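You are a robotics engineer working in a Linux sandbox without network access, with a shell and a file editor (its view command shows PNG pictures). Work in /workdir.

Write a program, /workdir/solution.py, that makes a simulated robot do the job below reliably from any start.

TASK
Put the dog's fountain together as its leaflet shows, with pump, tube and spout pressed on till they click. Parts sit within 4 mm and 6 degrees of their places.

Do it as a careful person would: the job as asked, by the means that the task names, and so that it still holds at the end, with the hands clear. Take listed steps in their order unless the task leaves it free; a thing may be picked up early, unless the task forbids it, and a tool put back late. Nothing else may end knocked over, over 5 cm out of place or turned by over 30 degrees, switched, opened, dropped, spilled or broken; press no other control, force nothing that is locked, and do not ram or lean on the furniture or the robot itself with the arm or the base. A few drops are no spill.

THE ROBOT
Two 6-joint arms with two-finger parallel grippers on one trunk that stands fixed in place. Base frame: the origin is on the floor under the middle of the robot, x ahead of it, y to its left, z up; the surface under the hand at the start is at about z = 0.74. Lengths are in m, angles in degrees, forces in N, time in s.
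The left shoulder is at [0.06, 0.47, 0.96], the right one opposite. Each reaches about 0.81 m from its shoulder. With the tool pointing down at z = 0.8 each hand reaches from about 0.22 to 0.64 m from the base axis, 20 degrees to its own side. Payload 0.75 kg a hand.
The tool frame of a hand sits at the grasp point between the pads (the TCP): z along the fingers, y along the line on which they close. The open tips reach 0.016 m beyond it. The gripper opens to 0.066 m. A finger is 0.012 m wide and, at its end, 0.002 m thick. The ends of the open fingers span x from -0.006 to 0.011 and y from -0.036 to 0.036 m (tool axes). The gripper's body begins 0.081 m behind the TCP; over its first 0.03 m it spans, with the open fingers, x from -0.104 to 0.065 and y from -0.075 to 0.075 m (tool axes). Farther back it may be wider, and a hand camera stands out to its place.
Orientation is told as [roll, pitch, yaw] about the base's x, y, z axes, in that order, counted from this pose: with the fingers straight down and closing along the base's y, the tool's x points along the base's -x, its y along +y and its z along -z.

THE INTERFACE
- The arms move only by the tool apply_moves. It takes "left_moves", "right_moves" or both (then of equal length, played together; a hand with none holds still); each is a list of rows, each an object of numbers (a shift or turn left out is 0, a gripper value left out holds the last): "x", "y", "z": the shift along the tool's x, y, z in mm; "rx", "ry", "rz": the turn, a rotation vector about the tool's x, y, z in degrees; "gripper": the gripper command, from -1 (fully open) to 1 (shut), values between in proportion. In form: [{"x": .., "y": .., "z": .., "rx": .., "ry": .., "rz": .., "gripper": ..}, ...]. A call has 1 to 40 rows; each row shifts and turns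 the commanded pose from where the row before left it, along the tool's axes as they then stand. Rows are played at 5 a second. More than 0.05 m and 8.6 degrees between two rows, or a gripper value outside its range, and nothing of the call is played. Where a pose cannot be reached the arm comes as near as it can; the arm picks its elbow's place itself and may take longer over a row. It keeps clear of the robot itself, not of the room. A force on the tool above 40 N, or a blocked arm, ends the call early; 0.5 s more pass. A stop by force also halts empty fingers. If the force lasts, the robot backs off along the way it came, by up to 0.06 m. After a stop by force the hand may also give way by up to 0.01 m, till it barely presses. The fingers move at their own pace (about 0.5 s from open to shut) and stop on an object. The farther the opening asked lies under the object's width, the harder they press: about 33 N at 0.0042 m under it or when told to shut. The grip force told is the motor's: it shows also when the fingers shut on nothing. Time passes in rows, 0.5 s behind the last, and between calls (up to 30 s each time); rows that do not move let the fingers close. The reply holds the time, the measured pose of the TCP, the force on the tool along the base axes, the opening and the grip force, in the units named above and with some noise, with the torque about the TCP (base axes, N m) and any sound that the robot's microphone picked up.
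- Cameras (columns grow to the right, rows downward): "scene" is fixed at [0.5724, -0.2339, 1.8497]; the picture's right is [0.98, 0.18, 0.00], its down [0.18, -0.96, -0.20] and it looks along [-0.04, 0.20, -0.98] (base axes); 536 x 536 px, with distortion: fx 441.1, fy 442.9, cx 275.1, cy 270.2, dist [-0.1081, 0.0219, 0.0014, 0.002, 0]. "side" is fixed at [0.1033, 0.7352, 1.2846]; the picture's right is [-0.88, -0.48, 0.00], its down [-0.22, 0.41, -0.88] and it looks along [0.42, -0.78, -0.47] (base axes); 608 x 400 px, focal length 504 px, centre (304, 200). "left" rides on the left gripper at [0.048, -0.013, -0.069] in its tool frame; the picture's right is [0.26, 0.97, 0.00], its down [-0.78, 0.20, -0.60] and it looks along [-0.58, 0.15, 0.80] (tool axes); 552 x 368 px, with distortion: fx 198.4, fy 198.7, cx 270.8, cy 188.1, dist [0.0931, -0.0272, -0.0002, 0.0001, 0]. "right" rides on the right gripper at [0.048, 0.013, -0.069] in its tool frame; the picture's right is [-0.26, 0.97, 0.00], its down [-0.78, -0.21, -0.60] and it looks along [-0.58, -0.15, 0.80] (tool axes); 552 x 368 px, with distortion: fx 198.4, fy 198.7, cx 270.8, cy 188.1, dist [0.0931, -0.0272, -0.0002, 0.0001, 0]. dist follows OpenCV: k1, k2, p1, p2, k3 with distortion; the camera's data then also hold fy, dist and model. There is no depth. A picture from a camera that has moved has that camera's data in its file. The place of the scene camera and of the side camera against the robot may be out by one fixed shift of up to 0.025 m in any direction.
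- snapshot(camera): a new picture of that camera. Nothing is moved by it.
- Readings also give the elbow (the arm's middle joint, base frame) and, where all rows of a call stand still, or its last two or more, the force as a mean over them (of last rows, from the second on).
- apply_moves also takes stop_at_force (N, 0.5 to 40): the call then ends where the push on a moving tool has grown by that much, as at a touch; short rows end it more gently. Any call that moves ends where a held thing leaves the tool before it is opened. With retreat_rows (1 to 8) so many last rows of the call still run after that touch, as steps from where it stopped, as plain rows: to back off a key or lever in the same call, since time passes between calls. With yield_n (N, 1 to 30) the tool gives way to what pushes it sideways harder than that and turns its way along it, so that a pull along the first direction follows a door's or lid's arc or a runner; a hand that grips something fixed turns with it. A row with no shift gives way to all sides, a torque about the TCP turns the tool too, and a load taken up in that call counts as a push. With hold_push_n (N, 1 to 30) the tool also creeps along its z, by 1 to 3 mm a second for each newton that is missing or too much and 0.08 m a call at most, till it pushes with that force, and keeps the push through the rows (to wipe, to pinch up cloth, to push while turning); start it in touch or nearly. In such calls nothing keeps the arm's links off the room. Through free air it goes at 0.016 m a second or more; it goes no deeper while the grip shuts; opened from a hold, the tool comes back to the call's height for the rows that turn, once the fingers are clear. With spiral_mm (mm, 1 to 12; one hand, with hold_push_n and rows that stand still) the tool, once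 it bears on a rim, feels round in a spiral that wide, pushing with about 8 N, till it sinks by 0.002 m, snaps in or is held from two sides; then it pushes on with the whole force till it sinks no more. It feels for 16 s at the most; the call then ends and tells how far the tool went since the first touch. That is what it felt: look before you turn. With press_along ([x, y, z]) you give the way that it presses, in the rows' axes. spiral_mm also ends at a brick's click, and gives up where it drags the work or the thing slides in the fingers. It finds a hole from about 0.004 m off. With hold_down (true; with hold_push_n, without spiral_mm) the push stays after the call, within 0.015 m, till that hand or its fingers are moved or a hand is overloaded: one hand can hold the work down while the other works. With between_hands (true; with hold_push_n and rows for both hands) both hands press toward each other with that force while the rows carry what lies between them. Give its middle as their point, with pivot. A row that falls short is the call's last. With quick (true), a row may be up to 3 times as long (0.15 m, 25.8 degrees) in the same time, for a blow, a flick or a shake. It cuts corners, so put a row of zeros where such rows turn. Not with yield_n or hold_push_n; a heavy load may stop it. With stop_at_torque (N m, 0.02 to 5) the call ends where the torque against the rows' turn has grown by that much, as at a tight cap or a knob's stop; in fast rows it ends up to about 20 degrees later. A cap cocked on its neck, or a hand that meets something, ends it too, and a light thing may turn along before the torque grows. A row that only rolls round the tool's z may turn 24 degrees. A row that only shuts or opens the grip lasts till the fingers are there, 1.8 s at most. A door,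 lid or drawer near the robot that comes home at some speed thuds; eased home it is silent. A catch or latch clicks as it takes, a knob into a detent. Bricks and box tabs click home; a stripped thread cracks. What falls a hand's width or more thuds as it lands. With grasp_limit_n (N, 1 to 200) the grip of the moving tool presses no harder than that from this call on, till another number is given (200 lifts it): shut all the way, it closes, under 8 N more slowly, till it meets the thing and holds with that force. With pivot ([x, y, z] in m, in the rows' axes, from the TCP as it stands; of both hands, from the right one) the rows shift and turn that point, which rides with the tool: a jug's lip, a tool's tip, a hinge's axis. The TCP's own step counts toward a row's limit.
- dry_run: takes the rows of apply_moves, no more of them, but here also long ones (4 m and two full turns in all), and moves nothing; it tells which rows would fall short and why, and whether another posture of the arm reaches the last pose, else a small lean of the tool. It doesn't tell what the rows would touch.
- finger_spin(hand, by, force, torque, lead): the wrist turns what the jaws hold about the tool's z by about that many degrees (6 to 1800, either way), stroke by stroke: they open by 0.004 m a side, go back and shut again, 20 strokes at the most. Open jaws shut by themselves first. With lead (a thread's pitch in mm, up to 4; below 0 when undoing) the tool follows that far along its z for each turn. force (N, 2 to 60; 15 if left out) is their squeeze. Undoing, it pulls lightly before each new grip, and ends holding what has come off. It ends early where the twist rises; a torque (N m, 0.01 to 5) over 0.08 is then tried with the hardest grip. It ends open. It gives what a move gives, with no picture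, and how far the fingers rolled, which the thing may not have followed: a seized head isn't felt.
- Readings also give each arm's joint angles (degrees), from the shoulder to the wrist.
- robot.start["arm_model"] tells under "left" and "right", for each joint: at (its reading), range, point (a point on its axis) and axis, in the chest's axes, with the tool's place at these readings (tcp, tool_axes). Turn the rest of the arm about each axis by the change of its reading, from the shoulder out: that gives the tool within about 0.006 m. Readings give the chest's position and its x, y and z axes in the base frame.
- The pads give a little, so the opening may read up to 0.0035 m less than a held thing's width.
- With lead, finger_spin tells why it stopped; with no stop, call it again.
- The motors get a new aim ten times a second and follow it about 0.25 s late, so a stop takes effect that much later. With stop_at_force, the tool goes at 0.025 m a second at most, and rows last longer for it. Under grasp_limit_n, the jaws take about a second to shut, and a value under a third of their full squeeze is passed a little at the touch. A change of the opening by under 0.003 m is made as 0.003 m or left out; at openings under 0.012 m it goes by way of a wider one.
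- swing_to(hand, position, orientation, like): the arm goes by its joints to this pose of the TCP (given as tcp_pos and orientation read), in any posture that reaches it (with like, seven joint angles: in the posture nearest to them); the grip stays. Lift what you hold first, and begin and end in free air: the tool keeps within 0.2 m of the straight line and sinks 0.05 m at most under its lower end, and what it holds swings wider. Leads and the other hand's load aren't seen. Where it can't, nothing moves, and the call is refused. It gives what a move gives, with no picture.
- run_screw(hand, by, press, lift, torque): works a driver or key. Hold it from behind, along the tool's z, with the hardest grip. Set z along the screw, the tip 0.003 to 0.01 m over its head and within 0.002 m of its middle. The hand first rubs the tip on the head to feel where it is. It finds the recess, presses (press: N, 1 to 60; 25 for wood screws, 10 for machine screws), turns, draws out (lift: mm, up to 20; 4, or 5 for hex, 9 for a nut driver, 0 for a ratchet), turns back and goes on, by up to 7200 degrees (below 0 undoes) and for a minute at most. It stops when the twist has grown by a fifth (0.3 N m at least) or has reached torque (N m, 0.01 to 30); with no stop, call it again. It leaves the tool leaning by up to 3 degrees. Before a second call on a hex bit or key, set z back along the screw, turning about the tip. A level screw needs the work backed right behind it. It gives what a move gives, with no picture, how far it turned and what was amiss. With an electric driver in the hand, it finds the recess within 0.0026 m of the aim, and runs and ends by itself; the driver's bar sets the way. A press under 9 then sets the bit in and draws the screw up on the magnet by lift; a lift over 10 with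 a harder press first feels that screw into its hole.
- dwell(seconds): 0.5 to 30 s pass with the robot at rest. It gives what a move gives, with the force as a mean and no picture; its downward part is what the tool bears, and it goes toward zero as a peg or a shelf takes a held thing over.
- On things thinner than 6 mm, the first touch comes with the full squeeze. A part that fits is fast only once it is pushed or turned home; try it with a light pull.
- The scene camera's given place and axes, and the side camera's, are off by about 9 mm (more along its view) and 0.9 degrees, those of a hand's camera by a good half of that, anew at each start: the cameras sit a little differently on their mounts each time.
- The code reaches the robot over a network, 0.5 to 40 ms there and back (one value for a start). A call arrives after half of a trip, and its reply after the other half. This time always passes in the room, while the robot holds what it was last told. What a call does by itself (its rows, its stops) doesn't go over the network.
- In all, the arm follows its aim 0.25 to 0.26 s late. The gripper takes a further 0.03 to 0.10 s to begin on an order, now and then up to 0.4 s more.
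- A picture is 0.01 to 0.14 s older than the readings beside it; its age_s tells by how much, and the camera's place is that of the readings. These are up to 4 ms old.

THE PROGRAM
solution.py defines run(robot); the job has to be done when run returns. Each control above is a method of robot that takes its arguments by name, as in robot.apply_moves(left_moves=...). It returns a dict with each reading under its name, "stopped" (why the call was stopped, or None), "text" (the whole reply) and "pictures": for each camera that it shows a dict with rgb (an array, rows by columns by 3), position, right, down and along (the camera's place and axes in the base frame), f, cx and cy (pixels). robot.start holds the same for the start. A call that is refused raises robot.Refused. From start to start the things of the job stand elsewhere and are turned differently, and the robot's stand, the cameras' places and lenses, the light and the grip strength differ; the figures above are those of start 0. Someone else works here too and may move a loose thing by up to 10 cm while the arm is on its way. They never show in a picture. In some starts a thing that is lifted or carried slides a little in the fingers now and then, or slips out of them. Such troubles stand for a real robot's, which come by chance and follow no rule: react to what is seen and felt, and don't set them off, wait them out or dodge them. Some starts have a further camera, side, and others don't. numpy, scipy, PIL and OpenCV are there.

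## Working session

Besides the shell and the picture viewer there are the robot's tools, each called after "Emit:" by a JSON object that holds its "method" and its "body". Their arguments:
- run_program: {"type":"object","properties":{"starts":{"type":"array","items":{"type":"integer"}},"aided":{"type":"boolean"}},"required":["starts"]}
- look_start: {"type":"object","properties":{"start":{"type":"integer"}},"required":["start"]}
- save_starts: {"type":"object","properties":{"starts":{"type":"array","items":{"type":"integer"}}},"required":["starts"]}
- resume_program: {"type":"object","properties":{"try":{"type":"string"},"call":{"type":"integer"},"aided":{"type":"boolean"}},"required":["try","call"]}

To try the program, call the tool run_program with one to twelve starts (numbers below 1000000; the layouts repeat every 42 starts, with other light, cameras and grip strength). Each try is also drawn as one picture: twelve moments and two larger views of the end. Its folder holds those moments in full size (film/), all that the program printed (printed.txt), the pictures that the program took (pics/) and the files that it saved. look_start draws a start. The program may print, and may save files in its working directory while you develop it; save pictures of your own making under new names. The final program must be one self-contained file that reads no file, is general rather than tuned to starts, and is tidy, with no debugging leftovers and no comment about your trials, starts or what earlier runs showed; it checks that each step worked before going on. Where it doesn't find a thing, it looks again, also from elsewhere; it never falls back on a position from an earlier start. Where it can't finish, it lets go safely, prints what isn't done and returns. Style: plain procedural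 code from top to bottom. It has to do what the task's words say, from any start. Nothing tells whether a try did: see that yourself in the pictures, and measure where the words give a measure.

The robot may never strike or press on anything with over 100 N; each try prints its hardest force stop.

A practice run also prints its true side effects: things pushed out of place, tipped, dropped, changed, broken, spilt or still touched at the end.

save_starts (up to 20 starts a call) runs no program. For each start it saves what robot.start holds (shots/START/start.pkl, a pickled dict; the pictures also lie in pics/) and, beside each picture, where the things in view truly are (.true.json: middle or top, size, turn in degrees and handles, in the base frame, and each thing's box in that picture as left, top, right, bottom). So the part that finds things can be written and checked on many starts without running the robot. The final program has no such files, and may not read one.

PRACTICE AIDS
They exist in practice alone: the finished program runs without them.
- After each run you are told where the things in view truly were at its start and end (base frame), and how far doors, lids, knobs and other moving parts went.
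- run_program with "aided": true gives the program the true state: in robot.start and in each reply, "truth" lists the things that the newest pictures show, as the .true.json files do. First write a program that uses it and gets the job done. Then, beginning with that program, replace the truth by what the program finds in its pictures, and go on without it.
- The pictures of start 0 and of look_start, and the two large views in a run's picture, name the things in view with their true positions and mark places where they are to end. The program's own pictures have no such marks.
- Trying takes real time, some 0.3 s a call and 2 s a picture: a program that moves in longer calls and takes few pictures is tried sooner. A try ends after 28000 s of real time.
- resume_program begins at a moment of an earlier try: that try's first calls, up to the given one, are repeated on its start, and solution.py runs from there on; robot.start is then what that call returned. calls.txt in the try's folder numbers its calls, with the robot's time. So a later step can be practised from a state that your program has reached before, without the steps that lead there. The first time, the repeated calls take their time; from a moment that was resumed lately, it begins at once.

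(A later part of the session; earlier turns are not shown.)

```bash
cd /workdir/work; cat src/p9*
```

```text
# ---------------------------------------------------------------- handling

# Where to try for an opening that was missed. Pictures leave most doubt along the tool's x.
GROPING = np.array([(0, 0, 0), (-2, 0, 0), (2, 0, 0), (0.5, 1.5, 0), (-0.5, -1.5, 0), (-4, 0, 0), (4, 0, 0), (-2, 1.7, 0), (2, -1.7, 0)]) * MM


def fumble(name, reason, imagined=False):
    """Give up a grasp. If nothing was there, or after a second failure at one place, the part is searched for afresh."""
    place = middle_of(kind_of(name), place_of(name))
    world.parts[name].seen = False
    if imagined:
        refute(name)
    elif name != "basin" and any(other == name and np.linalg.norm(place - earlier) < 0.05 for other, earlier in world.fumbles):
        lose(name)
    world.fumbles.append((name, place))
    raise Trouble(reason)


def approach(hand, name, grasp):
    """Bring the open jaws down round a thing, looking on the way. Returns the tool's pose in the thing's frame."""
    take_turn(hand)
    set_jaws(hand, opening_for(name))
    planned = place_of(name) @ grasp
    above = corners_of(name)[:, 2].max() - apply(planned, PINCH)[2] + 0.014
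    travel(hand, raised(planned, above + 0.025))
    for height in (above + 0.025, above):
        # From here, a part that has fallen over may well be hidden.
        if not (look(hand, name) or is_askew(place_of(name))) or gap_between(place_of(name) @ grasp, planned)[0] > 0.02:
            fumble(name, f"the {name} is not where it was")
        goal = place_of(name) @ grasp
        if height > above:
            glide(hand, raised(goal, above), 0.01)
        settle(hand, raised(goal, above), PINCH, 1.5 * MM, 4 * MM)
    if sink(hand, goal, PINCH, 2 * MM) > 5 * MM:
        world.shunned.append(goal)
        fumble(name, f"the fingers do not get down round the {name}")
    settle(hand, goal, PINCH, 0.9 * MM, 1.2 * MM)


def is_held(hand, name):
    """The opening tells; as the jaws stop short on the foam, there the squeeze or the picture has to."""
    if name == "ring":
        return world.arms[hand].squeeze > 0.4 or world.parts[name].seen
    return abs(world.arms[hand].width + 1.2 * MM - FITTINGS[kind_of(name)].width) < 3 * MM


def pick_up(hand, name, grasp):
    fitting = FITTINGS[kind_of(name)]
    approach(hand, name, grasp)
    if name == "ring":
        # The foam is only nipped; the jaws take a while to come to rest on it.
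        set_jaws(hand, 0.05, grasp_limit_n=1.5)
        take_readings(world.robot.dwell(seconds=2.5))
    else:
        set_jaws(hand, 0, grasp_limit_n=200)
    if not is_held(hand, name):
        empty = world.arms[hand].width < 1.5 * MM
        set_jaws(hand, opening_for(name))
        world.shunned.append(tool_pose(hand))
        fumble(name, f"the fingers did not get hold of the {name}", empty and is_askew(place_of(name)))
    held = inverse(tool_pose(hand)) @ place_of(name)
    held = shifted(held, [0, -apply(held, [0, 0, fitting.grip])[1], 0])
    world.source = place_of(name)
    new_stay(name, held, CREEP, hand)
    glide(hand, raised(tool_pose(hand), 0.02), 0.005)
    rise(hand)
    check_hold(hand, name, np.r_[np.array([0.6, 0.4, 2.5]) * MM, np.array([1.5, 3, 3]) * DEG])


def check_hold(hand, name, deviation=CREEP):
    """Look at the part in a hand, and make sure that it is still there."""
    loosen(world.parts[name], deviation)
    look(hand, name)
    if not is_held(hand, name):
        raise Trouble(f"the {name} has slipped in the fingers")


def look_at_fountain(hand):
    """Take the fountain's place afresh, as this hand sees it from where it is."""
    loosen(world.parts["basin"], doubt(1.5, 1, 1, 0.7))
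    if name := held_by(hand):
        loosen(world.parts[name], CREEP)
    look(hand, *filter(None, [name]), fountain_top())
    if not world.parts["basin"].seen:
        raise Trouble("the basin is not where it was")


def let_go(hand, name):
    """Open the jaws and draw the hand straight up."""
    pose = place_of(name)
    set_jaws(hand, opening_for(name))
    glide(hand, raised(tool_pose(hand), SHAPES[kind_of(name)].height * (name != "basin") / 2 + 0.04), 0.01)
    return pose


def set_down(hand, name, spots=()):
    """Put the part in a hand down on the board: at one of these poses, or else wherever that can be done."""
    plans = (plan_release(hand, name, choice) for choice in chain([spots], askew_places(name), [[world.source]]))
    if not (plan := next(filter(None, plans), None)):
        raise Trouble(f"there is no room to set the {name} down")
    travel(hand, raised(plan.target @ inverse(world.parts[name].pose), 0.03))
    loosen(world.parts[name], CREEP)
    look(hand, name)
    goal, foot = plan.target @ inverse(world.parts[name].pose), world.parts[name].pose[:3, 3]
    glide(hand, raised(goal, 0.018), 0.01)
    sink(hand, goal, foot, -4 * MM)
    relax(hand)
    loosen(new_stay(name, let_go(hand, name), SHIFTS[0]), SHIFTS[0])
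    look(hand, name)


def shift_basin(plan):
    """Pinch the basin's wall, lift that side a little and slide it over the board."""
    hand = plan.hand
    approach(hand, "basin", plan.grasp)
    set_jaws(hand, 0, grasp_limit_n=200)
    if not 1.5 * MM < world.arms[hand].width < 9 * MM:
        raise Trouble("the fingers did not get hold of the basin")
    goal = plan.target @ inverse(place_of("basin")) @ tool_pose(hand)
    glide(hand, raised(tool_pose(hand), 0.012), 0.004)
    glide(hand, raised(goal, 0.012), 0.01)
    lead = np.zeros(3)
    for _ in range(2):
        lead += (goal[:3, 3] - tool_pose(hand)[:3, 3]) * [0.9, 0.9, 0]
        follow(hand, [shifted(raised(goal, 0.012), lead)])
    glide(hand, raised(tool_pose(hand), goal[2, 3] - tool_pose(hand)[2, 3]), 0.004)
    new_stay("basin", resting("basin", tool_pose(hand) @ inverse(goal) @ plan.target)[0], doubt(8, 0.3, 0.2, 5))
    let_go(hand, "basin")
    look(hand, "basin")


def aim(name, seat):
    """The tool's pose that brings the held part to its seat, in line with what it goes onto."""
    mate = FITTINGS[kind_of(name)].mate
    pose = place_of("basin") @ seat
    if mate != "basin":
        top = [seat[0, 3], 0, SHAPES[mate].height]
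        off = apply(place_of(mate), top) - apply(place_of("basin") @ FITTINGS[mate].seats[0], top)
        pose = shifted(pose, off * [1, 1, 0])
    return pose @ inverse(world.parts[name].pose)


def feed_in(hand, name, seat, offset):
    """Line the held part up above each opening and lower it. Returns how high above its seat it came to rest."""
    fitting, large = FITTINGS[kind_of(name)], not SHAPES[kind_of(name)].round
    for number, entry in enumerate(fitting.entries):
        if number == 0:
            glide(hand, raised(aim(name, seat), entry + 9 * MM), 0.01)
            check_hold(hand, name)
            goal, foot = shifted(aim(name, seat), offset), world.parts[name].pose[:3, 3]
        elif (height := sink(hand, goal, foot, entry + 7 * MM)) > entry + 10 * MM:
            return height
        settle(hand, raised(goal, entry + 5 * MM), foot, 1.5 * MM if number else 0.5 * MM, 2 * MM, (0.4 if large else 3) * DEG)
    return twist_on(hand, goal, foot, entry) if name == "ring" else sink(hand, goal, foot, -4 * MM)


def twist_on(hand, goal, foot, entry):
    """The nipped ring is too narrow for the pump: let it round out at the mouth, and twist it down in loose jaws."""
    sink(hand, goal, foot, entry - 1.5 * MM)
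    settle(hand, raised(goal, entry - MM), foot, MM, 2.5 * MM, 5 * DEG)
    set_jaws(hand, 0.0545, grasp_limit_n=200)
    take_readings(world.robot.dwell(seconds=1))
    for height, twist in ((19, 8), (14, -8), (9, 8), (6, 0)):
        axes = about_z(twist * DEG) @ goal[:3, :3]
        nudge(hand, pose_of(apply(goal, foot) + [0, 0, height * MM] - axes @ foot, axes), foot, free=False)
    return 0


def press_home(hand, name, seat, clicks):
    """Push harder and harder till the click. The wrist leans against any drift to the side."""
    q, start, foot = world.arms[hand].q.copy(), tool_pose(hand), world.parts[name].pose[:3, 3]
    middle = apply(between(start, aim(name, seat), 0.5), PINCH)
    for force in range(9, 40, 3):
        now = apply(tool_pose(hand), PINCH)
        drift = now - middle
        if world.clicks > clicks or np.hypot(*drift[:2]) > 4.5 * MM or drift[2] < -8 * MM or gap_between(start, tool_pose(hand))[1] > 7 * DEG:
            break
        q[[3, 4]] -= 0.5 * np.linalg.solve(jacobian(hand, q, now)[:2, [3, 4]], drift[:2])
        bear_down(hand, q, foot, force)
    return world.clicks > clicks


def insert(hand, name, seat):
    """Put the part in a hand into its seat."""
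    fitting, clicks = FITTINGS[kind_of(name)], world.clicks
    travel(hand, raised(aim(name, seat), max(fitting.entries[0] + 0.025, 0.06)))
    if SHAPES[kind_of(name)].round:
        look_at_fountain(hand)
    if not any(feed_in(hand, name, seat, about_z(yaw_of(tool_pose(hand))) @ offset) < fitting.home for offset in GROPING):
        raise Trouble(f"the {name} does not go in")
    clicked = fitting.clicks and press_home(hand, name, seat, clicks)
    if name != "ring":
        relax(hand)
    if fitting.clicks and not clicked:
        raise Trouble(f"the {name} does not click")
    let_go(hand, name)
    confirm(hand, name, seat)


def off_seat(pose, seat):
    """How far a part is beside and above its seat, both given in the basin's frame."""
    off = apply(pose, [0, 0, 0.01]) - apply(seat, [0, 0, 0.01])
    return np.hypot(off[0], off[1]), abs(off[2])


def confirm(hand, name, seat):
    """Count a part as fitted if it has clicked or is seen to sit in its seat; else it is loose again."""
    seat = pose_of(seat[:3, 3])
    if FITTINGS[kind_of(name)].clicks:
        new_stay(name, seat, doubt(0.3, 0.5, 0.5, 0.1), "basin")
    else:
        loosen(world.parts["basin"], doubt(2, 1, 1, 1))
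        if name == "ring":
            free_ring(hand)
        new_stay(name, seat, doubt(2, 3, 3, 2), "basin")
        if not (look(hand, name) or look_at(hand, name)):
            lose(name)
            raise Trouble(f"the {name} is not in its seat")
        stay = world.parts[name]
        if max(off_seat(stay.pose, seat)) > 3.4 * MM or tilt_of(stay.pose) > 6 * DEG:
            new_stay(name, place_of(name), doubt(2, 2, 3, 2)).seen = True
            raise Trouble(f"the {name} does not sit right")
        stay.guess, stay.weight = seat, np.diag(doubt(1.2, 1, 0.5, 1) ** -2)
        solve()
    world.done.append(name)


def free_ring(hand):
    """As long as the ring is seen to be wedged on the pump, stroke it level with the shut fingers."""
    for _ in range(4):
        if not look_for_wedge(hand):
            return
        if not (poses := plan_stroke(hand)):
            break
        set_jaws(hand, 0, grasp_limit_n=200)
        travel(hand, raised(poses[0], 0.025))
        settle(hand, raised(poses[0], 0.012), FINGERTIPS, 1.2 * MM, 3 * MM, 5 * DEG)
        for pose in poses:
            nudge(hand, pose, FINGERTIPS, free=False)
        glide(hand, raised(tool_pose(hand), 0.055), 0.01)
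        set_jaws(hand, OPEN)
    raise Trouble("the ring is wedged on the pump")


# ---------------------------------------------------------------- the job

def fetch(name):
    """Take a part in the hand that can fit it, or else do what makes that possible."""
    fitting, place = FITTINGS[kind_of(name)], place_of(name)
    if name in ("pump", "ring", "tube", "tray") and not any(map(over_basin, loose_parts()[1:])):
        coming = ORDER[ORDER.index(name):3 if name != "tray" else None]
        if plan := plan_shift(coming, 1.5 if name in ("pump", "tray") else 5):
            return shift_basin(plan)
    plan = plan_fitting(name, place)
    moved, relay = name, None
    if tilt_of(place) > (35 if plan and name != "tube" else 10) * DEG:
        relay = plan_righting(name, 0) or plan_righting(name, 4 * MM) or plan_righting(name, 8 * MM)
    elif plan is None or plan.cost > 6 + fitting.relay:
        relay = plan_relay(name, plan.cost if plan else np.inf)
        if not (plan or relay):
            moved, relay = plan_clearing()
    if relay:
        pick_up(relay.hand, moved, relay.grasp)
        return set_down(relay.hand, moved, [relay.target])
    if plan is None:
        raise Trouble(f"there is no way to bring the {name} to its seat")
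    if not SHAPES[kind_of(name)].round and not over_basin(name):
        # The part will hide the basin, so look at that first from where the hand will then be.
        take_turn(plan.hand)
        tools = np.array([plan.target @ pose_of(0, about_z(yaw)) @ plan.grasp for yaw in (0, np.pi)])
        travel(plan.hand, raised(tools[np.argmin(effort(plan.hand, tools))], fitting.entries[0] + 0.02))
        look_at_fountain(plan.hand)
    pick_up(plan.hand, name, plan.grasp)


def over_basin(name):
    return beyond_footprint("basin", place_of("basin"), place_of(name)[:3, 3]) < 0


def advance(name):
    """One move on the way to having this part in its place."""
    if "peg" not in world.parts:
        get_bearings()
    survey()
    pose = inverse(place_of("basin")) @ place_of(name)
    for seat in free_seats(name):
        beside, above = off_seat(pose, seat)
        seated = max(beside, above) < 3 * MM and tilt_of(pose) < 5 * DEG and not FITTINGS[kind_of(name)].clicks
        if seated or name == "ring" and beside < 0.025:
            look_at(hand := nearest_hand(place_of(name)[:3, 3]), name, distance=0.16)
            return confirm(hand, name, seat)
    fetch(name)
    if (hand := world.parts[name].base) in HANDS:
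        if plan := plan_release(hand, name, [place_of("basin") @ seat for seat in free_seats(name)]):
            return insert(hand, name, inverse(place_of("basin")) @ plan.target)
        world.shunned.append(world.source @ inverse(world.parts[name].pose))
        raise Trouble(f"the {name} cannot be fitted as it is held")


def regroup():
    """After a mishap: put down what a hand still holds, and lift both hands clear."""
    for hand, arm in world.arms.items():
        if (name := held_by(hand)) and (arm.width < 1.5 * MM or name == "ring" and not is_held(hand, name)):
            lose(name)
        if name := held_by(hand):
            look(hand, name)
            set_down(hand, name)
        elif arm.width < 0.01:
            set_jaws(hand, opening_for("basin"))
        rise(hand)
        set_jaws(hand, OPEN)


def attempt(step, *arguments):
    try:
        step(*arguments)
    except (Trouble, world.robot.Refused) as trouble:
        print(f"Trouble: {trouble}.")
        return False
    return True


def build():
    for name in ORDER[len(world.done):]:
        for _ in range(10):
            if name not in world.done and not attempt(advance, name) and not any(attempt(regroup) for _ in range(3)):
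                break
        if name not in world.done:
            break
    for hand in HANDS:
        attempt(set_jaws, hand, OPEN)
        attempt(park, hand)
    left = [name for name in ORDER if name not in world.done]
    print(f"Not fitted: {', '.join(left)}." if left else "The fountain is put together.")


def run(robot):
    world.robot = robot
    start_knowledge(robot.start)
    build()
```

```bash
cd /workdir/work; cat src/p2* src/p5*
```

```text
# ---------------------------------------------------------------- the shapes of the parts

CELL, RIM = 0.25 * MM, 45 * MM                       # grid and margin of the distance tables
ANY, DARK, BLUE, INDIGO = np.array([[0, 0, 0], [1, 0, 0], [0, 1, 0], [0, 0.8, 0.7]])


def lathe(profile, core=(0, 0), at=(0, 0)):
    """A profile swept round a rectangle, or round a point if the core is left out; all in mm.

    The profile lists radius and height, outward along the foot and back along the top. Letters mark the
    corners that show in pictures: o as the outline, in the part's own tone; s as an outline in any tone;
    w as the edge of a darker wall; h as the edge of a darker middle. A single corner is a mere marking.
    """
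    corners = [item.split() for item in profile.split(",")]
    radius, height = np.array([corner[:2] for corner in corners], float).T * MM
    core = np.array(core) * MM
    count = int(np.clip(radius.max() / (2.5 * MM), 2, 9))
    bases, angles = [], []
    for quarter, signs in enumerate(([1, 1], [-1, 1], [-1, -1], [1, -1])):
        first, last = core * signs, core * [-signs[1], signs[0]]
        length = int(min(np.linalg.norm(last - first) / (6.5 * MM), 24))
        bases += [first] * count + [first + (last - first) * (i + 0.5) / length for i in range(length)]
        angles += [quarter + (i + 0.5) / count for i in range(count)] + [quarter + 1] * length
    angles = np.array(angles) * np.pi / 2
    body = SimpleNamespace(radius=radius, height=height, core=core, at=np.array(at) * MM, table=None,
                           marks=["".join(corner[2:]) for corner in corners],
                           bases=np.c_[np.array(bases) + np.array(at) * MM, 0 * angles],
                           outward=np.c_[np.cos(angles), np.sin(angles), 0 * angles])
    if len(corners) > 1:
        solid = np.zeros((int((height.max() + 2 * RIM) / CELL), int((radius.max() + 2 * RIM) / CELL)), np.uint8)
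        polygon = (np.c_[np.where(radius > 0, radius, -RIM), height] + RIM) / CELL
        cv2.fillPoly(solid, [np.round(polygon).astype(np.int32)], 1)
        body.table = CELL * (cv2.distanceTransform(1 - solid, cv2.DIST_L2, 5) - cv2.distanceTransform(solid, cv2.DIST_L2, 5))
    return body


def shape(tone, *bodies):
    """A part, with its origin in the middle of its foot."""
    main = bodies[0]
    return SimpleNamespace(tone=tone, bodies=bodies, core=main.core, radius=main.radius.max(), round=not main.core.any(),
                           hull=np.concatenate(main.bases + main.radius.max() * main.outward + np.array([[[0, 0, 0]], [[0, 0, main.height.max()]]])),
                           flesh=main.bases + main.radius.mean() * main.outward + [0, 0, main.height.mean()],
                           half=main.core + main.radius.max(), height=max(body.height.max() for body in bodies))


SHAPES = {
    "basin": shape(BLUE, lathe("0 0, 13 0.5, 16.3 3, 16.6 73.3 ow, 15.7 74.6 o, 13.6 75, 12.6 74 w, 12.6 6, 0 6", (88.3, 58.3)),
                   lathe("20.4 6 w, 24.6 6 w, 24.3 10 w, 21.5 9.3 w"),
                   lathe("0 38, 1 38, 1 46, 0 46", (6, 40), (94, 0)), lathe("0 38, 1 38, 1 46, 0 46", (6, 40), (-94, 0))),
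    "pump": shape(DARK, lathe("0 0, 19.9 0.6 o, 19.9 27.8 o, 18.1 29.7 o, 5.3 30 sw, 5.2 39 s, 4.3 39.7 s, 0 40")),
    "ring": shape(INDIGO, lathe("20.8 1.5 o, 22 0, 26.5 0 o, 28.8 1.7 o, 28.8 19.8 o, 26.5 22 o, 22 22, 20.8 20.4 ow")),
    "tube": shape(ANY, lathe("5.7 0 h, 8 0 o, 8 76 ow, 5.7 75.6 h")),
    "tray": shape(ANY, lathe("0 0, 11 0, 10.9 17.9 ow, 8.5 17.8 w, 8.5 4.4, 0 4.4", (87, 57)),
                  lathe("9.4 4.4, 15 4.7 w, 14.6 23.9 w, 9.4 23.9 h"),
                  *[lathe("27.5 4.4, 30 4.4, 29.9 7.6 w, 27.8 7 w", at=(x, 0)) for x in (-56, 56)],
                  *[lathe("1.5 4.8 h", (0, 14.5), (x + 7 * i, 0)) for x in (-56, 56) for i in range(-2, 3)]),
    "filter": shape(DARK, lathe("0 0, 25.9 0.5 o, 26 14.1 o, 0 14.4"), lathe("21.9 15.2 h")),
    "plate": shape(ANY, lathe("0 0, 9 0, 9 7, 16.2 6.9 o, 16.5 9.9 o, 0 10", (89.6, 59.6)),
                   lathe("10 10, 15.9 10.1 sw, 15.7 24.6 sw, 9.8 24.5 h"),
                   *[lathe("2.5 10 h", at=(x, 18 * i)) for x in (-85, 85) for i in range(-2, 3)]),
    "cap": shape(BLUE, lathe("8.3 0, 12.6 0 o, 12.6 10.3 o, 20.6 10.3 o, 20.9 20 o, 19.3 21.8 o, 12 25.3 o, 4 26.6 o, 0 26.6, 0 10, 8.3 10"),
                 lathe("3.4 26.7 h")),
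    "board": shape(-BLUE, lathe("0 -10, 1 -10 o, 1 0 o, 0 0", (164, 429))),
    "corners": shape(ANY, lathe("0 0, 6 0, 6 1, 0 1", (101, 71)),      # of the basin, given a wider berth
                     *[lathe("0 0, 6 0, 6 75, 0 75", at=(x, y)) for x in (-101, 101) for y in (-71, 71)]),
    "peg": shape(ANY, lathe("0 0, 5.5 0, 5.5 8, 0 8")),
}
SHAPES["ring"].flesh[:, 2] = 0.018                   # round the pump, only its top shows its colour


def distance_to(kind, points):
    """From points in a part's own frame to its surface; below zero inside."""
    nearest = np.full(points.shape[:-1], RIM)
    for body in SHAPES[kind].bodies:
        if body.table is not None:
            radius = np.hypot(np.maximum(np.abs(points[..., 0] - body.at[0]) - body.core[0], 0),
                              np.maximum(np.abs(points[..., 1] - body.at[1]) - body.core[1], 0))
            rows = np.clip((points[..., 2] + RIM) / CELL + 0.5, 0, body.table.shape[0] - 1).astype(int)
            columns = np.minimum((radius + RIM) / CELL + 0.5, body.table.shape[1] - 1).astype(int)
            nearest = np.minimum(nearest, body.table[rows, columns])
    return nearest


def middle_of(kind, pose):
    return apply(pose, [0, 0, SHAPES[kind].height / 2])


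def lying(kind, point, tilt, heading):
    """The pose of a round part that leans toward a heading, with its middle over a point on the floor."""
    form, axes = SHAPES[kind], about_z(heading) @ about_y(tilt)
    lowest = min(np.min(body.height * np.cos(tilt) - body.radius * np.sin(tilt)) for body in form.bodies)
    return pose_of(point - np.r_[axes[:2, 2] * form.height / 2, lowest], axes)


def beyond_footprint(kind, pose, points):
    """How far points lie outside of an upright part, seen from above."""
    form = SHAPES[kind]
    over = np.abs((points[..., :2] - pose[:2, 3]) @ about_z(yaw_of(pose))[:2, :2]) - form.core
    return np.linalg.norm(np.maximum(over, 0), axis=-1) + np.minimum(over.max(-1), 0) - form.radius


def blocked(kind, points, eye, margin):
    """Which of the points a part hides from the eye, all in its own frame."""
    form = SHAPES[kind]
    rays = eye - points + 1e-9
    bounds = (np.array([np.r_[-form.half, 0] - margin, np.r_[form.half, form.height] + margin])[:, None] - points) / rays
    first, last = np.maximum(bounds.min(0).max(1), 0), np.minimum(bounds.max(0).min(1), 1)
    hidden = first < last
    if hidden.any():
        count = int(((last - first) * np.linalg.norm(rays, axis=1))[hidden].max() / (1.6 * MM)) + 2
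        shares = np.linspace(first[hidden], last[hidden], count)[..., None]
        hidden[hidden] = distance_to(kind, points[hidden] + shares * rays[hidden]).min(0) < margin
    return hidden


def edge_samples(points, tangents, sides, tone):
    """Rows of: a point, the edge's direction there, the side away from the tone, the tone."""
    return np.stack(np.broadcast_arrays(points, tangents, sides, tone), axis=1)


def edges_of(kind, eye):
    """Samples of the edges that a part shows to an eye, in its own frame."""
    form, up, samples = SHAPES[kind], np.array([0, 0, 1.0]), []
    for body in form.bodies:
        points = body.bases + body.radius[:, None, None] * body.outward + body.height[:, None, None] * up
        tangents = np.cross(up, body.outward)
        slopes = unit(np.c_[np.roll(body.height, -1) - body.height, body.radius - np.roll(body.radius, -1)])
        normals = slopes[:, :1, None] * body.outward + slopes[:, 1:, None] * up
        facing = np.sum(normals * unit(eye - points), axis=2)
        for i, marks in enumerate(body.marks):
            wall = i if abs(slopes[i, 0]) > abs(slopes[i - 1, 0]) else i - 1
            tone = form.tone if "o" in marks else ANY
            if "o" in marks or "s" in marks:
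                samples.append(edge_samples(points[i], tangents, normals[i] + normals[i - 1], tone)[facing[i] * facing[i - 1] < 0])
            if "w" in marks:
                away = points[i] - points[(i + 1) % len(points) if wall == i else wall]
                samples.append(edge_samples(points[i], tangents, unit(away), DARK)[facing[wall] > 0.25])
            if "h" in marks and (slopes[i, 1] + slopes[i - 1, 1] < 0) == (eye[2] < body.height[i]):
                samples.append(edge_samples(points[i], tangents, body.outward, DARK))
            if ("o" in marks or "s" in marks) and body.marks[(i + 1) % len(points)] and slopes[i, 0] > 0.1:
                # Where a side wall turns away from the eye.
                for j in np.flatnonzero(facing[i] * np.roll(facing[i], 1) < 0):
                    share = facing[i, j] / (facing[i, j] - facing[i, j - 1])
                    outward = unit(body.outward[j] * (1 - share) + body.outward[j - 1] * share)
                    first, last = body.bases[j] + body.radius[i:i + 2, None] * outward + body.height[i:i + 2, None] * up
                    count = int(np.linalg.norm(last - first) / (3.5 * MM)) + 1
                    line = first + (last - first) * (np.arange(count)[:, None] + 0.5) / count
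                    samples.append(edge_samples(line, unit(last - first), slopes[i, 0] * outward + slopes[i, 1] * up, tone))
    samples = np.concatenate(samples)
    return samples[~blocked(kind, samples[:, 0], eye, -0.6 * MM)]


# Cross sections of a finger in mm: z, x from and to, y from and to (counted from the face of its tip).
FINGER = np.array([(16, -3.3, 7.8, 0, 2), (-13, -11, 11, 1.9, 17), (-38, -18, 21, 3.5, 27.5), (-50, -22, 27, 4, 28),
                   (-62, -23, 26, 4.5, 27), (-76, -23, 22, 5, 26)]) * MM


def finger_corners(width):
    """By finger, cross section and corner, in the tool's frame."""
    z, x0, x1, y0, y1 = FINGER.T
    corners = np.array([[x0, y0, z], [x1, y0, z], [x1, y1, z], [x0, y1, z]]).transpose(2, 0, 1) + [0, width / 2, 0]
    return np.array([corners, corners * [1, -1, 1]])


def finger_edges(width):
    """Samples of the fingers' outline as their own camera sees it."""
    samples = []
    for corners, sign in zip(finger_corners(width), (1, -1)):
        for first, last, side, count in ((corners[0, 2], corners[1, 2], (1, sign, 0), 14), (corners[0, 0], corners[0, 1], (0, -sign, 0), 8),
                                         (corners[0, 0], corners[2, 0], (0, -sign, 0), 14)):
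            line = first + (last - first) * np.linspace(0.1, 0.9, count)[:, None]
            samples.append(edge_samples(line, unit(last - first), np.array(side, float), DARK))
    return np.concatenate(samples)
# ---------------------------------------------------------------- finding things

PARTS = ("basin", "tray", "plate", "ring", "cap", "first filter", "second filter", "pump", "tube")
GROUND = np.stack(np.meshgrid(np.arange(0.17, 0.72, 0.002), np.arange(-0.76, 0.66, 0.002), indexing="ij"), axis=-1)
# What stands out from above: its tone, its radius and its height.
SPOTS = {"basin": [(BLUE, 0.03, 0.07)], "tray": [(DARK, 0.009, 0.02)], "plate": [(DARK, 0.009, 0.02)],
         "filter": [(DARK, 0.026, 0.012)], "pump": [(DARK, 0.02, 0.02)], "ring": [(BLUE, 0.03, 0.015)],
         "cap": [(BLUE, 0.02, 0.018)], "tube": [(DARK, 0.005, 0.075), (BLUE, 0.01, 0.05)]}
# The least and the most brightness and blueness of each part, against the white in the picture.
COLOURS = {"basin": (0.15, 1.1, -0.03, 0.6), "tray": (0.4, 2, -0.2, 0.2), "plate": (0.3, 2, -0.2, 0.2),
           "filter": (0.05, 0.42, -0.15, 0.2), "pump": (0.1, 0.6, -0.15, 0.2), "ring": (0.15, 0.8, 0.2, 0.9),
           "cap": (0.3, 1.1, 0.25, 0.9), "tube": (0.38, 2, -0.22, 0.15), "lying tube": (0.38, 2, -0.1, 0.15),
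           "board": (0, 9, -1, 1)}
# The tilts, in degrees, at which a round part may come to lie on a floor, or against something.
FALLEN = {"tube": (90,), "pump": (90, 145), "cap": (53, 90, 180), "ring": (90,), "filter": (90,)}
PROPPED = {"tube": (55,), "pump": (), "cap": (), "ring": (20, 50), "filter": (15, 50)}
FLOORS = {"board": 0, "basin": 0.006, "tray": 0.0044, "plate": 0.01}


def lost_at(name):
    """The places where a part was lost, the latest first."""
    return [place for lost, place in world.losses if lost == name]


def top_view(view, height):
    """The tones as seen from straight above at this height, and where the picture has any."""
    points = apply(inverse(camera_pose(view)), np.dstack([GROUND, np.zeros(GROUND.shape[:2]) + height]))
    pixels = project(view, points)
    shown = ~view.covered[pixel_indices(view, pixels)] & (np.linalg.norm(points[..., :2], axis=-1) < 1.5 * points[..., 2])
    shown &= np.linalg.norm(points, axis=-1) < (0.38 if view.camera in HANDS else np.inf)
    return cv2.remap(view.tones, pixels.astype(np.float32), None, cv2.INTER_LINEAR, borderMode=cv2.BORDER_REPLICATE), shown


def floor_under(name, points):
    """The height on which this part would come to lie at each of the points."""
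    if name in world.done or name == "basin":
        return np.full(points.shape[:-1], place_of(name)[2, 3] if name in world.done else BOARD_TOP)
    floor = np.full(points.shape[:-1], BOARD_TOP - 0.01 * SHAPES[kind_of(name)].round)
    for other, height in FLOORS.items():
        if other != name and other in world.parts and world.parts[other].base not in HANDS:
            if other == "basin" and name in FLOORS:
                height = FITTINGS[name].seats[0][2, 3]
            inside = beyond_footprint(other, place_of(other), points) < 0
            floor[inside] = np.maximum(floor[inside], place_of(other)[2, 3] + height)
    return floor


def right_colour(view, kind, pose):
    where = pixel_indices(view, project(view, apply(pose, SHAPES[kind].flesh)))
    if view.covered[where].all():
        return True
    red, green, blue = np.median(view.rgb[where][~view.covered[where]], axis=0) / view.white
    darkest, brightest, least, most = COLOURS["lying tube" if kind == "tube" and is_askew(camera_pose(view) @ pose) else kind]
    return darkest < (red + green + blue) / 3 < brightest and least < (blue - red) / (blue + red + 1e-6) < most


def is_convincing(view, kind, fit):
    """Whether a fit is good enough for a first sight from near by. The shaded side of a lying tube matches poorly."""
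    pose = camera_pose(view) @ fit.pose
    if not (is_askew(pose) and SHAPES[kind].round):
        return fit.share > 0.55 and right_colour(view, kind, fit.pose)
    least = 0.5 if kind == "tube" and abs(pose[2, 2]) < 0.12 else 0.62
    return fit.share > least and fit.extent > 75 and right_colour(view, kind, fit.pose)


def merit(fit):
    return fit.share * fit.matched ** 0.2 if fit else 0


def is_refuted(kind, pose):
    alike = np.cos((25 if SHAPES[kind].round else 2.5) * DEG)
    return any(kind == other and np.linalg.norm(middle_of(kind, pose) - middle_of(kind, wrong)) < 0.015
               and abs(pose[:3, 2] @ wrong[:3, 2]) > alike and pose[2, 2] * wrong[2, 2] > -0.5 for other, wrong in world.refuted)


def could_rest(name, pose):
    """Whether a part could stay at this pose: it stands, lies on a floor or leans against something."""
    if not is_askew(pose) or resting(kind_of(name), pose)[0] is not pose:
        return True
    points = apply(pose, np.linspace(*np.split(SHAPES[kind_of(name)].hull, 2), 7))
    return any(distance_to(stay.kind, apply(inverse(place_of(other)), points)).min() < 8 * MM
               for other, stay in world.parts.items() if other not in (name, "board"))


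def best_fit(view, name, groups, deviation):
    """The best likely fit, from one search near each group of guessed poses."""
    camera, kind = camera_pose(view), kind_of(name)
    fits = [match(view, lambda pose: shown_edges(view, name, pose), inverse(camera) @ np.array(group), spread_of(kind, group[0], deviation))
            for group in groups]
    least = 0 if view.camera not in HANDS else 55 if SHAPES[kind].round else 200
    fits = [fit for fit in fits if fit and fit.extent > least and right_colour(view, kind, fit.pose)]
    return max((fit for fit in fits if could_rest(name, camera @ fit.pose) and not is_refuted(kind, camera @ fit.pose)),
               key=merit, default=None)


def resting(kind, pose):
    """What to expect of a loose part that is seen at this pose: its pose and the doubt about it."""
    middle = middle_of(kind, pose)
    floor = floor_under(kind, middle[None, :2])[0] if kind != "board" else BOARD_TOP
    if kind in ("board", "basin") or tilt_of(pose) < (10 if SHAPES[kind].round else 3) * DEG and abs(floor - BOARD_TOP) < MM:
        return pose_of([pose[0, 3], pose[1, 3], BOARD_TOP], about_z(yaw_of(pose))), doubt(50, 0.3, 0.2, 20)
    for tilt in FALLEN.get(kind, ()):
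        rest = lying(kind, np.r_[middle[:2], floor], tilt * DEG, np.arctan2(pose[1, 2], pose[0, 2]))
        if abs(tilt_of(pose) - tilt * DEG) < 12 * DEG and abs(middle_of(kind, rest)[2] - middle[2]) < 0.01:
            return rest @ pose_of(0, about_z(yaw_of(inverse(rest) @ pose))), doubt(50, 1.5, 2.5, 20)
    return pose, doubt(50, 7, 12, 20)


def adopt(view, name, fit):
    """Take a fit for the thing's new place. A fitted part takes the basin along, turned as little as may be."""
    pose = camera_pose(view) @ fit.pose
    if name in ("basin", *world.done) and name in world.parts:
        flip = pose_of(0, about_z(np.pi * (gap_between(pose, place_of(name))[1] > np.pi / 2)))
        moved = pose @ flip @ inverse(place_of(name)) @ place_of("basin")
        new_stay("basin", resting("basin", moved)[0], doubt(6, 0.3, 0.2, 3))
    else:
        record(view, new_stay(name, *resting(kind_of(name), pose)), fit)
        solve()


def find_board(view):
    tones, shown = top_view(view, BOARD_TOP)
    bright = shown & (tones[..., 0] < 0.55 * np.percentile(tones[shown][:, 0], 20))
    yellow = np.clip(128 + 200 * tones[..., 1] / np.minimum(tones[..., 0], -1), 108, 255).astype(np.uint8)
    limit = cv2.threshold(yellow[bright], 0, 255, cv2.THRESH_OTSU)[0]
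    beige = cv2.morphologyEx((bright & (yellow > limit)).astype(np.uint8), cv2.MORPH_OPEN, np.ones((5, 5), np.uint8))
    cover_of_board = cv2.boxFilter(beige.astype(np.float32), -1, (430, 165), borderType=cv2.BORDER_CONSTANT)
    x, y = GROUND[np.unravel_index(np.argmax(cover_of_board), beige.shape)]
    groups = [[pose_of([x, y + shift, BOARD_TOP], about_z(yaw * DEG)) for yaw in (-4, 0, 4)] for shift in (-0.04, 0, 0.04)]
    fit = best_fit(view, "board", groups, doubt(15, 12, 0.1, 2))
    if fit and fit.share > 0.2:
        adopt(view, "board", fit)
        return fit


def rim_contrast(channel):
    """How much bluer it is just inside than just outside of the basin's outline, in the best of all turns."""
    patch = GROUND[:151, :151] - GROUND[75, 75]
    outlines = [beyond_footprint("basin", pose_of(0, about_z(yaw * DEG)), patch) for yaw in range(0, 180, 8)]
    return np.max([cv2.filter2D(channel, -1, -np.sign(outline) * (np.abs(outline) < 0.012)) for outline in outlines], axis=0)


def blob_contrast(channel, radius):
    """How much a round patch stands out from all sides; an edge counts for little."""
    along_x, along_y = np.gradient(cv2.GaussianBlur(channel, (0, 0), 0.7 * radius / 0.002))
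    (xx, xy), yy = np.gradient(along_x), np.gradient(along_y, axis=1)
    return -(xx + yy) - 0.7 * np.hypot(xx - yy, 2 * xy)


def peaks_of(contrast, allowed, radius, count):
    """The places of the highest peaks, on or near the board."""
    peaks = contrast >= cv2.dilate(contrast, np.ones((int(radius / 0.002) + 5,) * 2, np.uint8))
    peaks &= allowed & (beyond_footprint("board", place_of("board"), GROUND) < 0.08)
    return list(GROUND[peaks][np.argsort(-contrast[peaks])[:count]])


def spots(view, name):
    """Places where something stands out as this part would. From far off, all other parts' places are left out;
    from near by, only the small ones'. At first, all parts are expected on the board."""
    free = beyond_footprint("board", place_of("board"), GROUND) < (1 if view.camera in HANDS or world.overview else 0.03)
    for other, stay in world.parts.items():
        solid = stay.kind == kind_of(name) or stay.base is None and (view.camera == "scene" or other not in FLOORS)
        if solid and other not in (name, "board", "peg", "basin" * (name in world.done)) and tilt_of(stay.pose) < 30 * DEG:
            free &= beyond_footprint(stay.kind, place_of(other), GROUND) > 4 * MM
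    for tone, radius, height in SPOTS[kind_of(name)]:
        tones, shown = top_view(view, floor_under(name, GROUND) + height)
        channel = tones @ tone.astype(np.float32)
        contrast = rim_contrast(np.clip(channel, 0, 25) * shown) if name == "basin" else blob_contrast(channel, radius)
        yield from peaks_of(contrast, free & shown, radius, 3 if name == "basin" else 6)


def lying_tubes(view):
    """Poses at which an even bar of the tube's size stands out from both sides and from beyond its ends."""
    floor = floor_under("tube", GROUND)
    tones, shown = top_view(view, floor + 0.008)
    tones *= [1, 1.5, 1.5]
    contrasts = []
    for heading in HEADINGS[:18]:
        axes = about_z(heading)[:2, :2]
        box = np.all(np.abs((GROUND[:13, :13] - GROUND[6, 6]) @ axes) < [0.011, 0.004], axis=-1)
        means = cv2.filter2D(tones, -1, box / box.sum())

        def difference(*offsets):
            first, second = (np.roll(means, np.round(axes @ offset / 2).astype(int), (0, 1)) for offset in offsets)
            return np.sqrt(cv2.transform((first - second) ** 2, np.ones((1, 3)))) ** 0.5

        sides = [np.minimum(difference((x, 0), (x, -13)), difference((x, 0), (x, 13))) for x in (-23, 0, 23)]
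        ends = [difference((x, 0), (2.2 * x, 0)) for x in (-23, 23)]
        uneven = np.hypot(difference((0, 0), (-23, 0)), difference((0, 0), (23, 0)))
        contrasts.append((sum(sides + ends) - np.max(sides + ends, axis=0)) / 4 - 0.35 * uneven)
    for place in peaks_of(np.max(contrasts, axis=0), shown, 0.02, 8):
        cell = tuple(np.round((place - GROUND[0, 0]) / 0.002).astype(int))
        yield lying("tube", np.r_[place, floor[cell]], 90 * DEG, HEADINGS[np.argmax([contrast[cell] for contrast in contrasts])])


def lowered(kind, pose, ray, props):
    """The pose of a large part, moved along a ray till it bears on the board or on any of these points."""
    for _ in range(3):
        local = apply(inverse(pose), props)
        lift = local[beyond_footprint(kind, np.eye(4), local) < 0, 2].max(initial=BOARD_TOP - apply(pose, SHAPES[kind].hull)[:, 2].min())
        pose = shifted(pose, ray * lift / ray[2])
    return pose


def leaning_poses(view, name, point):
    """How a large part may lean on other things, with its collar in line with a point; also if the tube is in the collar."""
    ray = camera_pose(view)[:3, 3] - point
    for passed in ("board", "tube")[:1 + (beyond_footprint("basin", place_of("basin"), point) < -0.04)]:
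        props = np.concatenate([corners_of(other) for other in world.parts if other not in (name, "board", passed)])
        for side in np.arange(0, 360, 90) * DEG:
            turns = [[about_z(yaw + side) @ about_x(tilt * DEG) @ about_z(-side) for tilt in range(0, 55, 5)] for yaw in HEADINGS[:18]]
            yield [min((lowered(name, pose_of(point, axes) @ pose_of([0, 0, -0.02]), ray, props) for axes in tilts),
                       key=lambda pose: pose[2, 3] - 0.012 * tilt_of(pose)) for tilts in turns]


def change_in(view):
    """How much a picture of the scene camera differs from that of the last survey."""
    now, before = (top_view(each, BOARD_TOP + 0.02)[0] for each in (view, world.overview or view))
    return np.minimum(np.linalg.norm(cv2.GaussianBlur(now - before, (0, 0), 1.5), axis=-1), 30)


def changed_places(view):
    return peaks_of(blob_contrast(change_in(view), 0.03), top_view(view, BOARD_TOP + 0.02)[1], 0.05, 2)


def collars(view, name):
    """Where the scene camera shows a new spot, light or dark, near the place where a large part was lost."""
    tones, shown = top_view(view, floor_under(name, GROUND) + 0.02)
    near = shown & (np.linalg.norm(GROUND - lost_at(name)[0], axis=-1) < 0.15)
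    novelty = cv2.blur(change_in(view), (21, 21)) ** 2
    return [place for sign in (1, -1) for place in peaks_of(novelty * blob_contrast(sign * tones[..., 0], 0.01), near, 0.01, 5)]


def cover_large_edges(view):
    """Leave out the edges of the large things: two of them side by side look like the tube."""
    covered = view.covered.astype(np.uint8)
    for name in FLOORS.keys() & world.parts.keys():
        pose = inverse(camera_pose(view)) @ place_of(name)
        edges, gap = shown_edges(view, name, pose), 0.018 if name == "board" else 0.003
        lines = np.linspace(edges[:, 0] - gap * edges[:, 1], edges[:, 0] + gap * edges[:, 1], 15)
        covered[pixel_indices(view, project(view, apply(pose, lines)))] = 1
    view.covered = cv2.dilate(covered, np.ones((7, 7), np.uint8)) > 0
    view.slopes.clear()


def find_askew(view, name, points):
    """The best fits of a part that has fallen over near one of the points: on a floor, and against something."""
    kind = kind_of(name)
    if not SHAPES[kind].round:
        places = np.array(collars(view, name) if view.camera == "scene" else points[:5, :2]).reshape(-1, 2)
        groups = [group for point in np.c_[places, floor_under(name, places) + 0.02] for group in leaning_poses(view, name, point)]
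        return [best_fit(view, name, groups, doubt(5, 4, 4, 4))]
    fallen, propped = ([[lying(kind, point, tilt * DEG, heading) for heading in HEADINGS[::2]] for point in points[:7] for tilt in tilts]
                       for tilts in (FALLEN[kind], PROPPED[kind]))
    if kind == "tube":
        fallen = fallen[:1] + [[pose] for pose in lying_tubes(view)]
        cover_large_edges(view)
    return [best_fit(view, name, fallen, doubt(7, 1.5, 1.5, 6)), best_fit(view, name, propped, doubt(8, 6, 7, 6))]


def find(view, name, hints=()):
    """Search the whole picture for a part: upright, and from near by also in its seat or fallen over.
    A large part that was lost shows from far off how it leans."""
    kind, near = kind_of(name), view.camera in HANDS
    form, places = SHAPES[kind], np.array([*hints, *spots(view, name)]).reshape(-1, 2)
    points = np.c_[places, floor_under(name, places)]
    yaws = [0] if form.round else np.arange(0, 180, 12) * DEG
    groups = [[pose_of(point, about_z(yaw)) for yaw in yaws] for point in points]
    if near and name in ORDER and name not in world.done and FITTINGS[kind].mate in ("basin", *world.done):
        groups += [[place_of("basin") @ seat] for seat in free_seats(name)]
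    fit = best_fit(view, name, groups, doubt(8 if kind == "basin" else 6, 3, 0.5, 0.01 if form.round else 4))
    telling = near or not form.round and lost_at(name)
    if telling and name not in ("basin", *world.done) and not (fit and fit.share > 0.75):
        for askew in find_askew(view, name, points):
            if merit(askew) > 1.08 * merit(fit) and is_convincing(view, kind, askew):
                fit = askew
    if fit and (is_convincing(view, kind, fit) if near else fit.share > 0.45):
        adopt(view, name, fit)
        return fit
```

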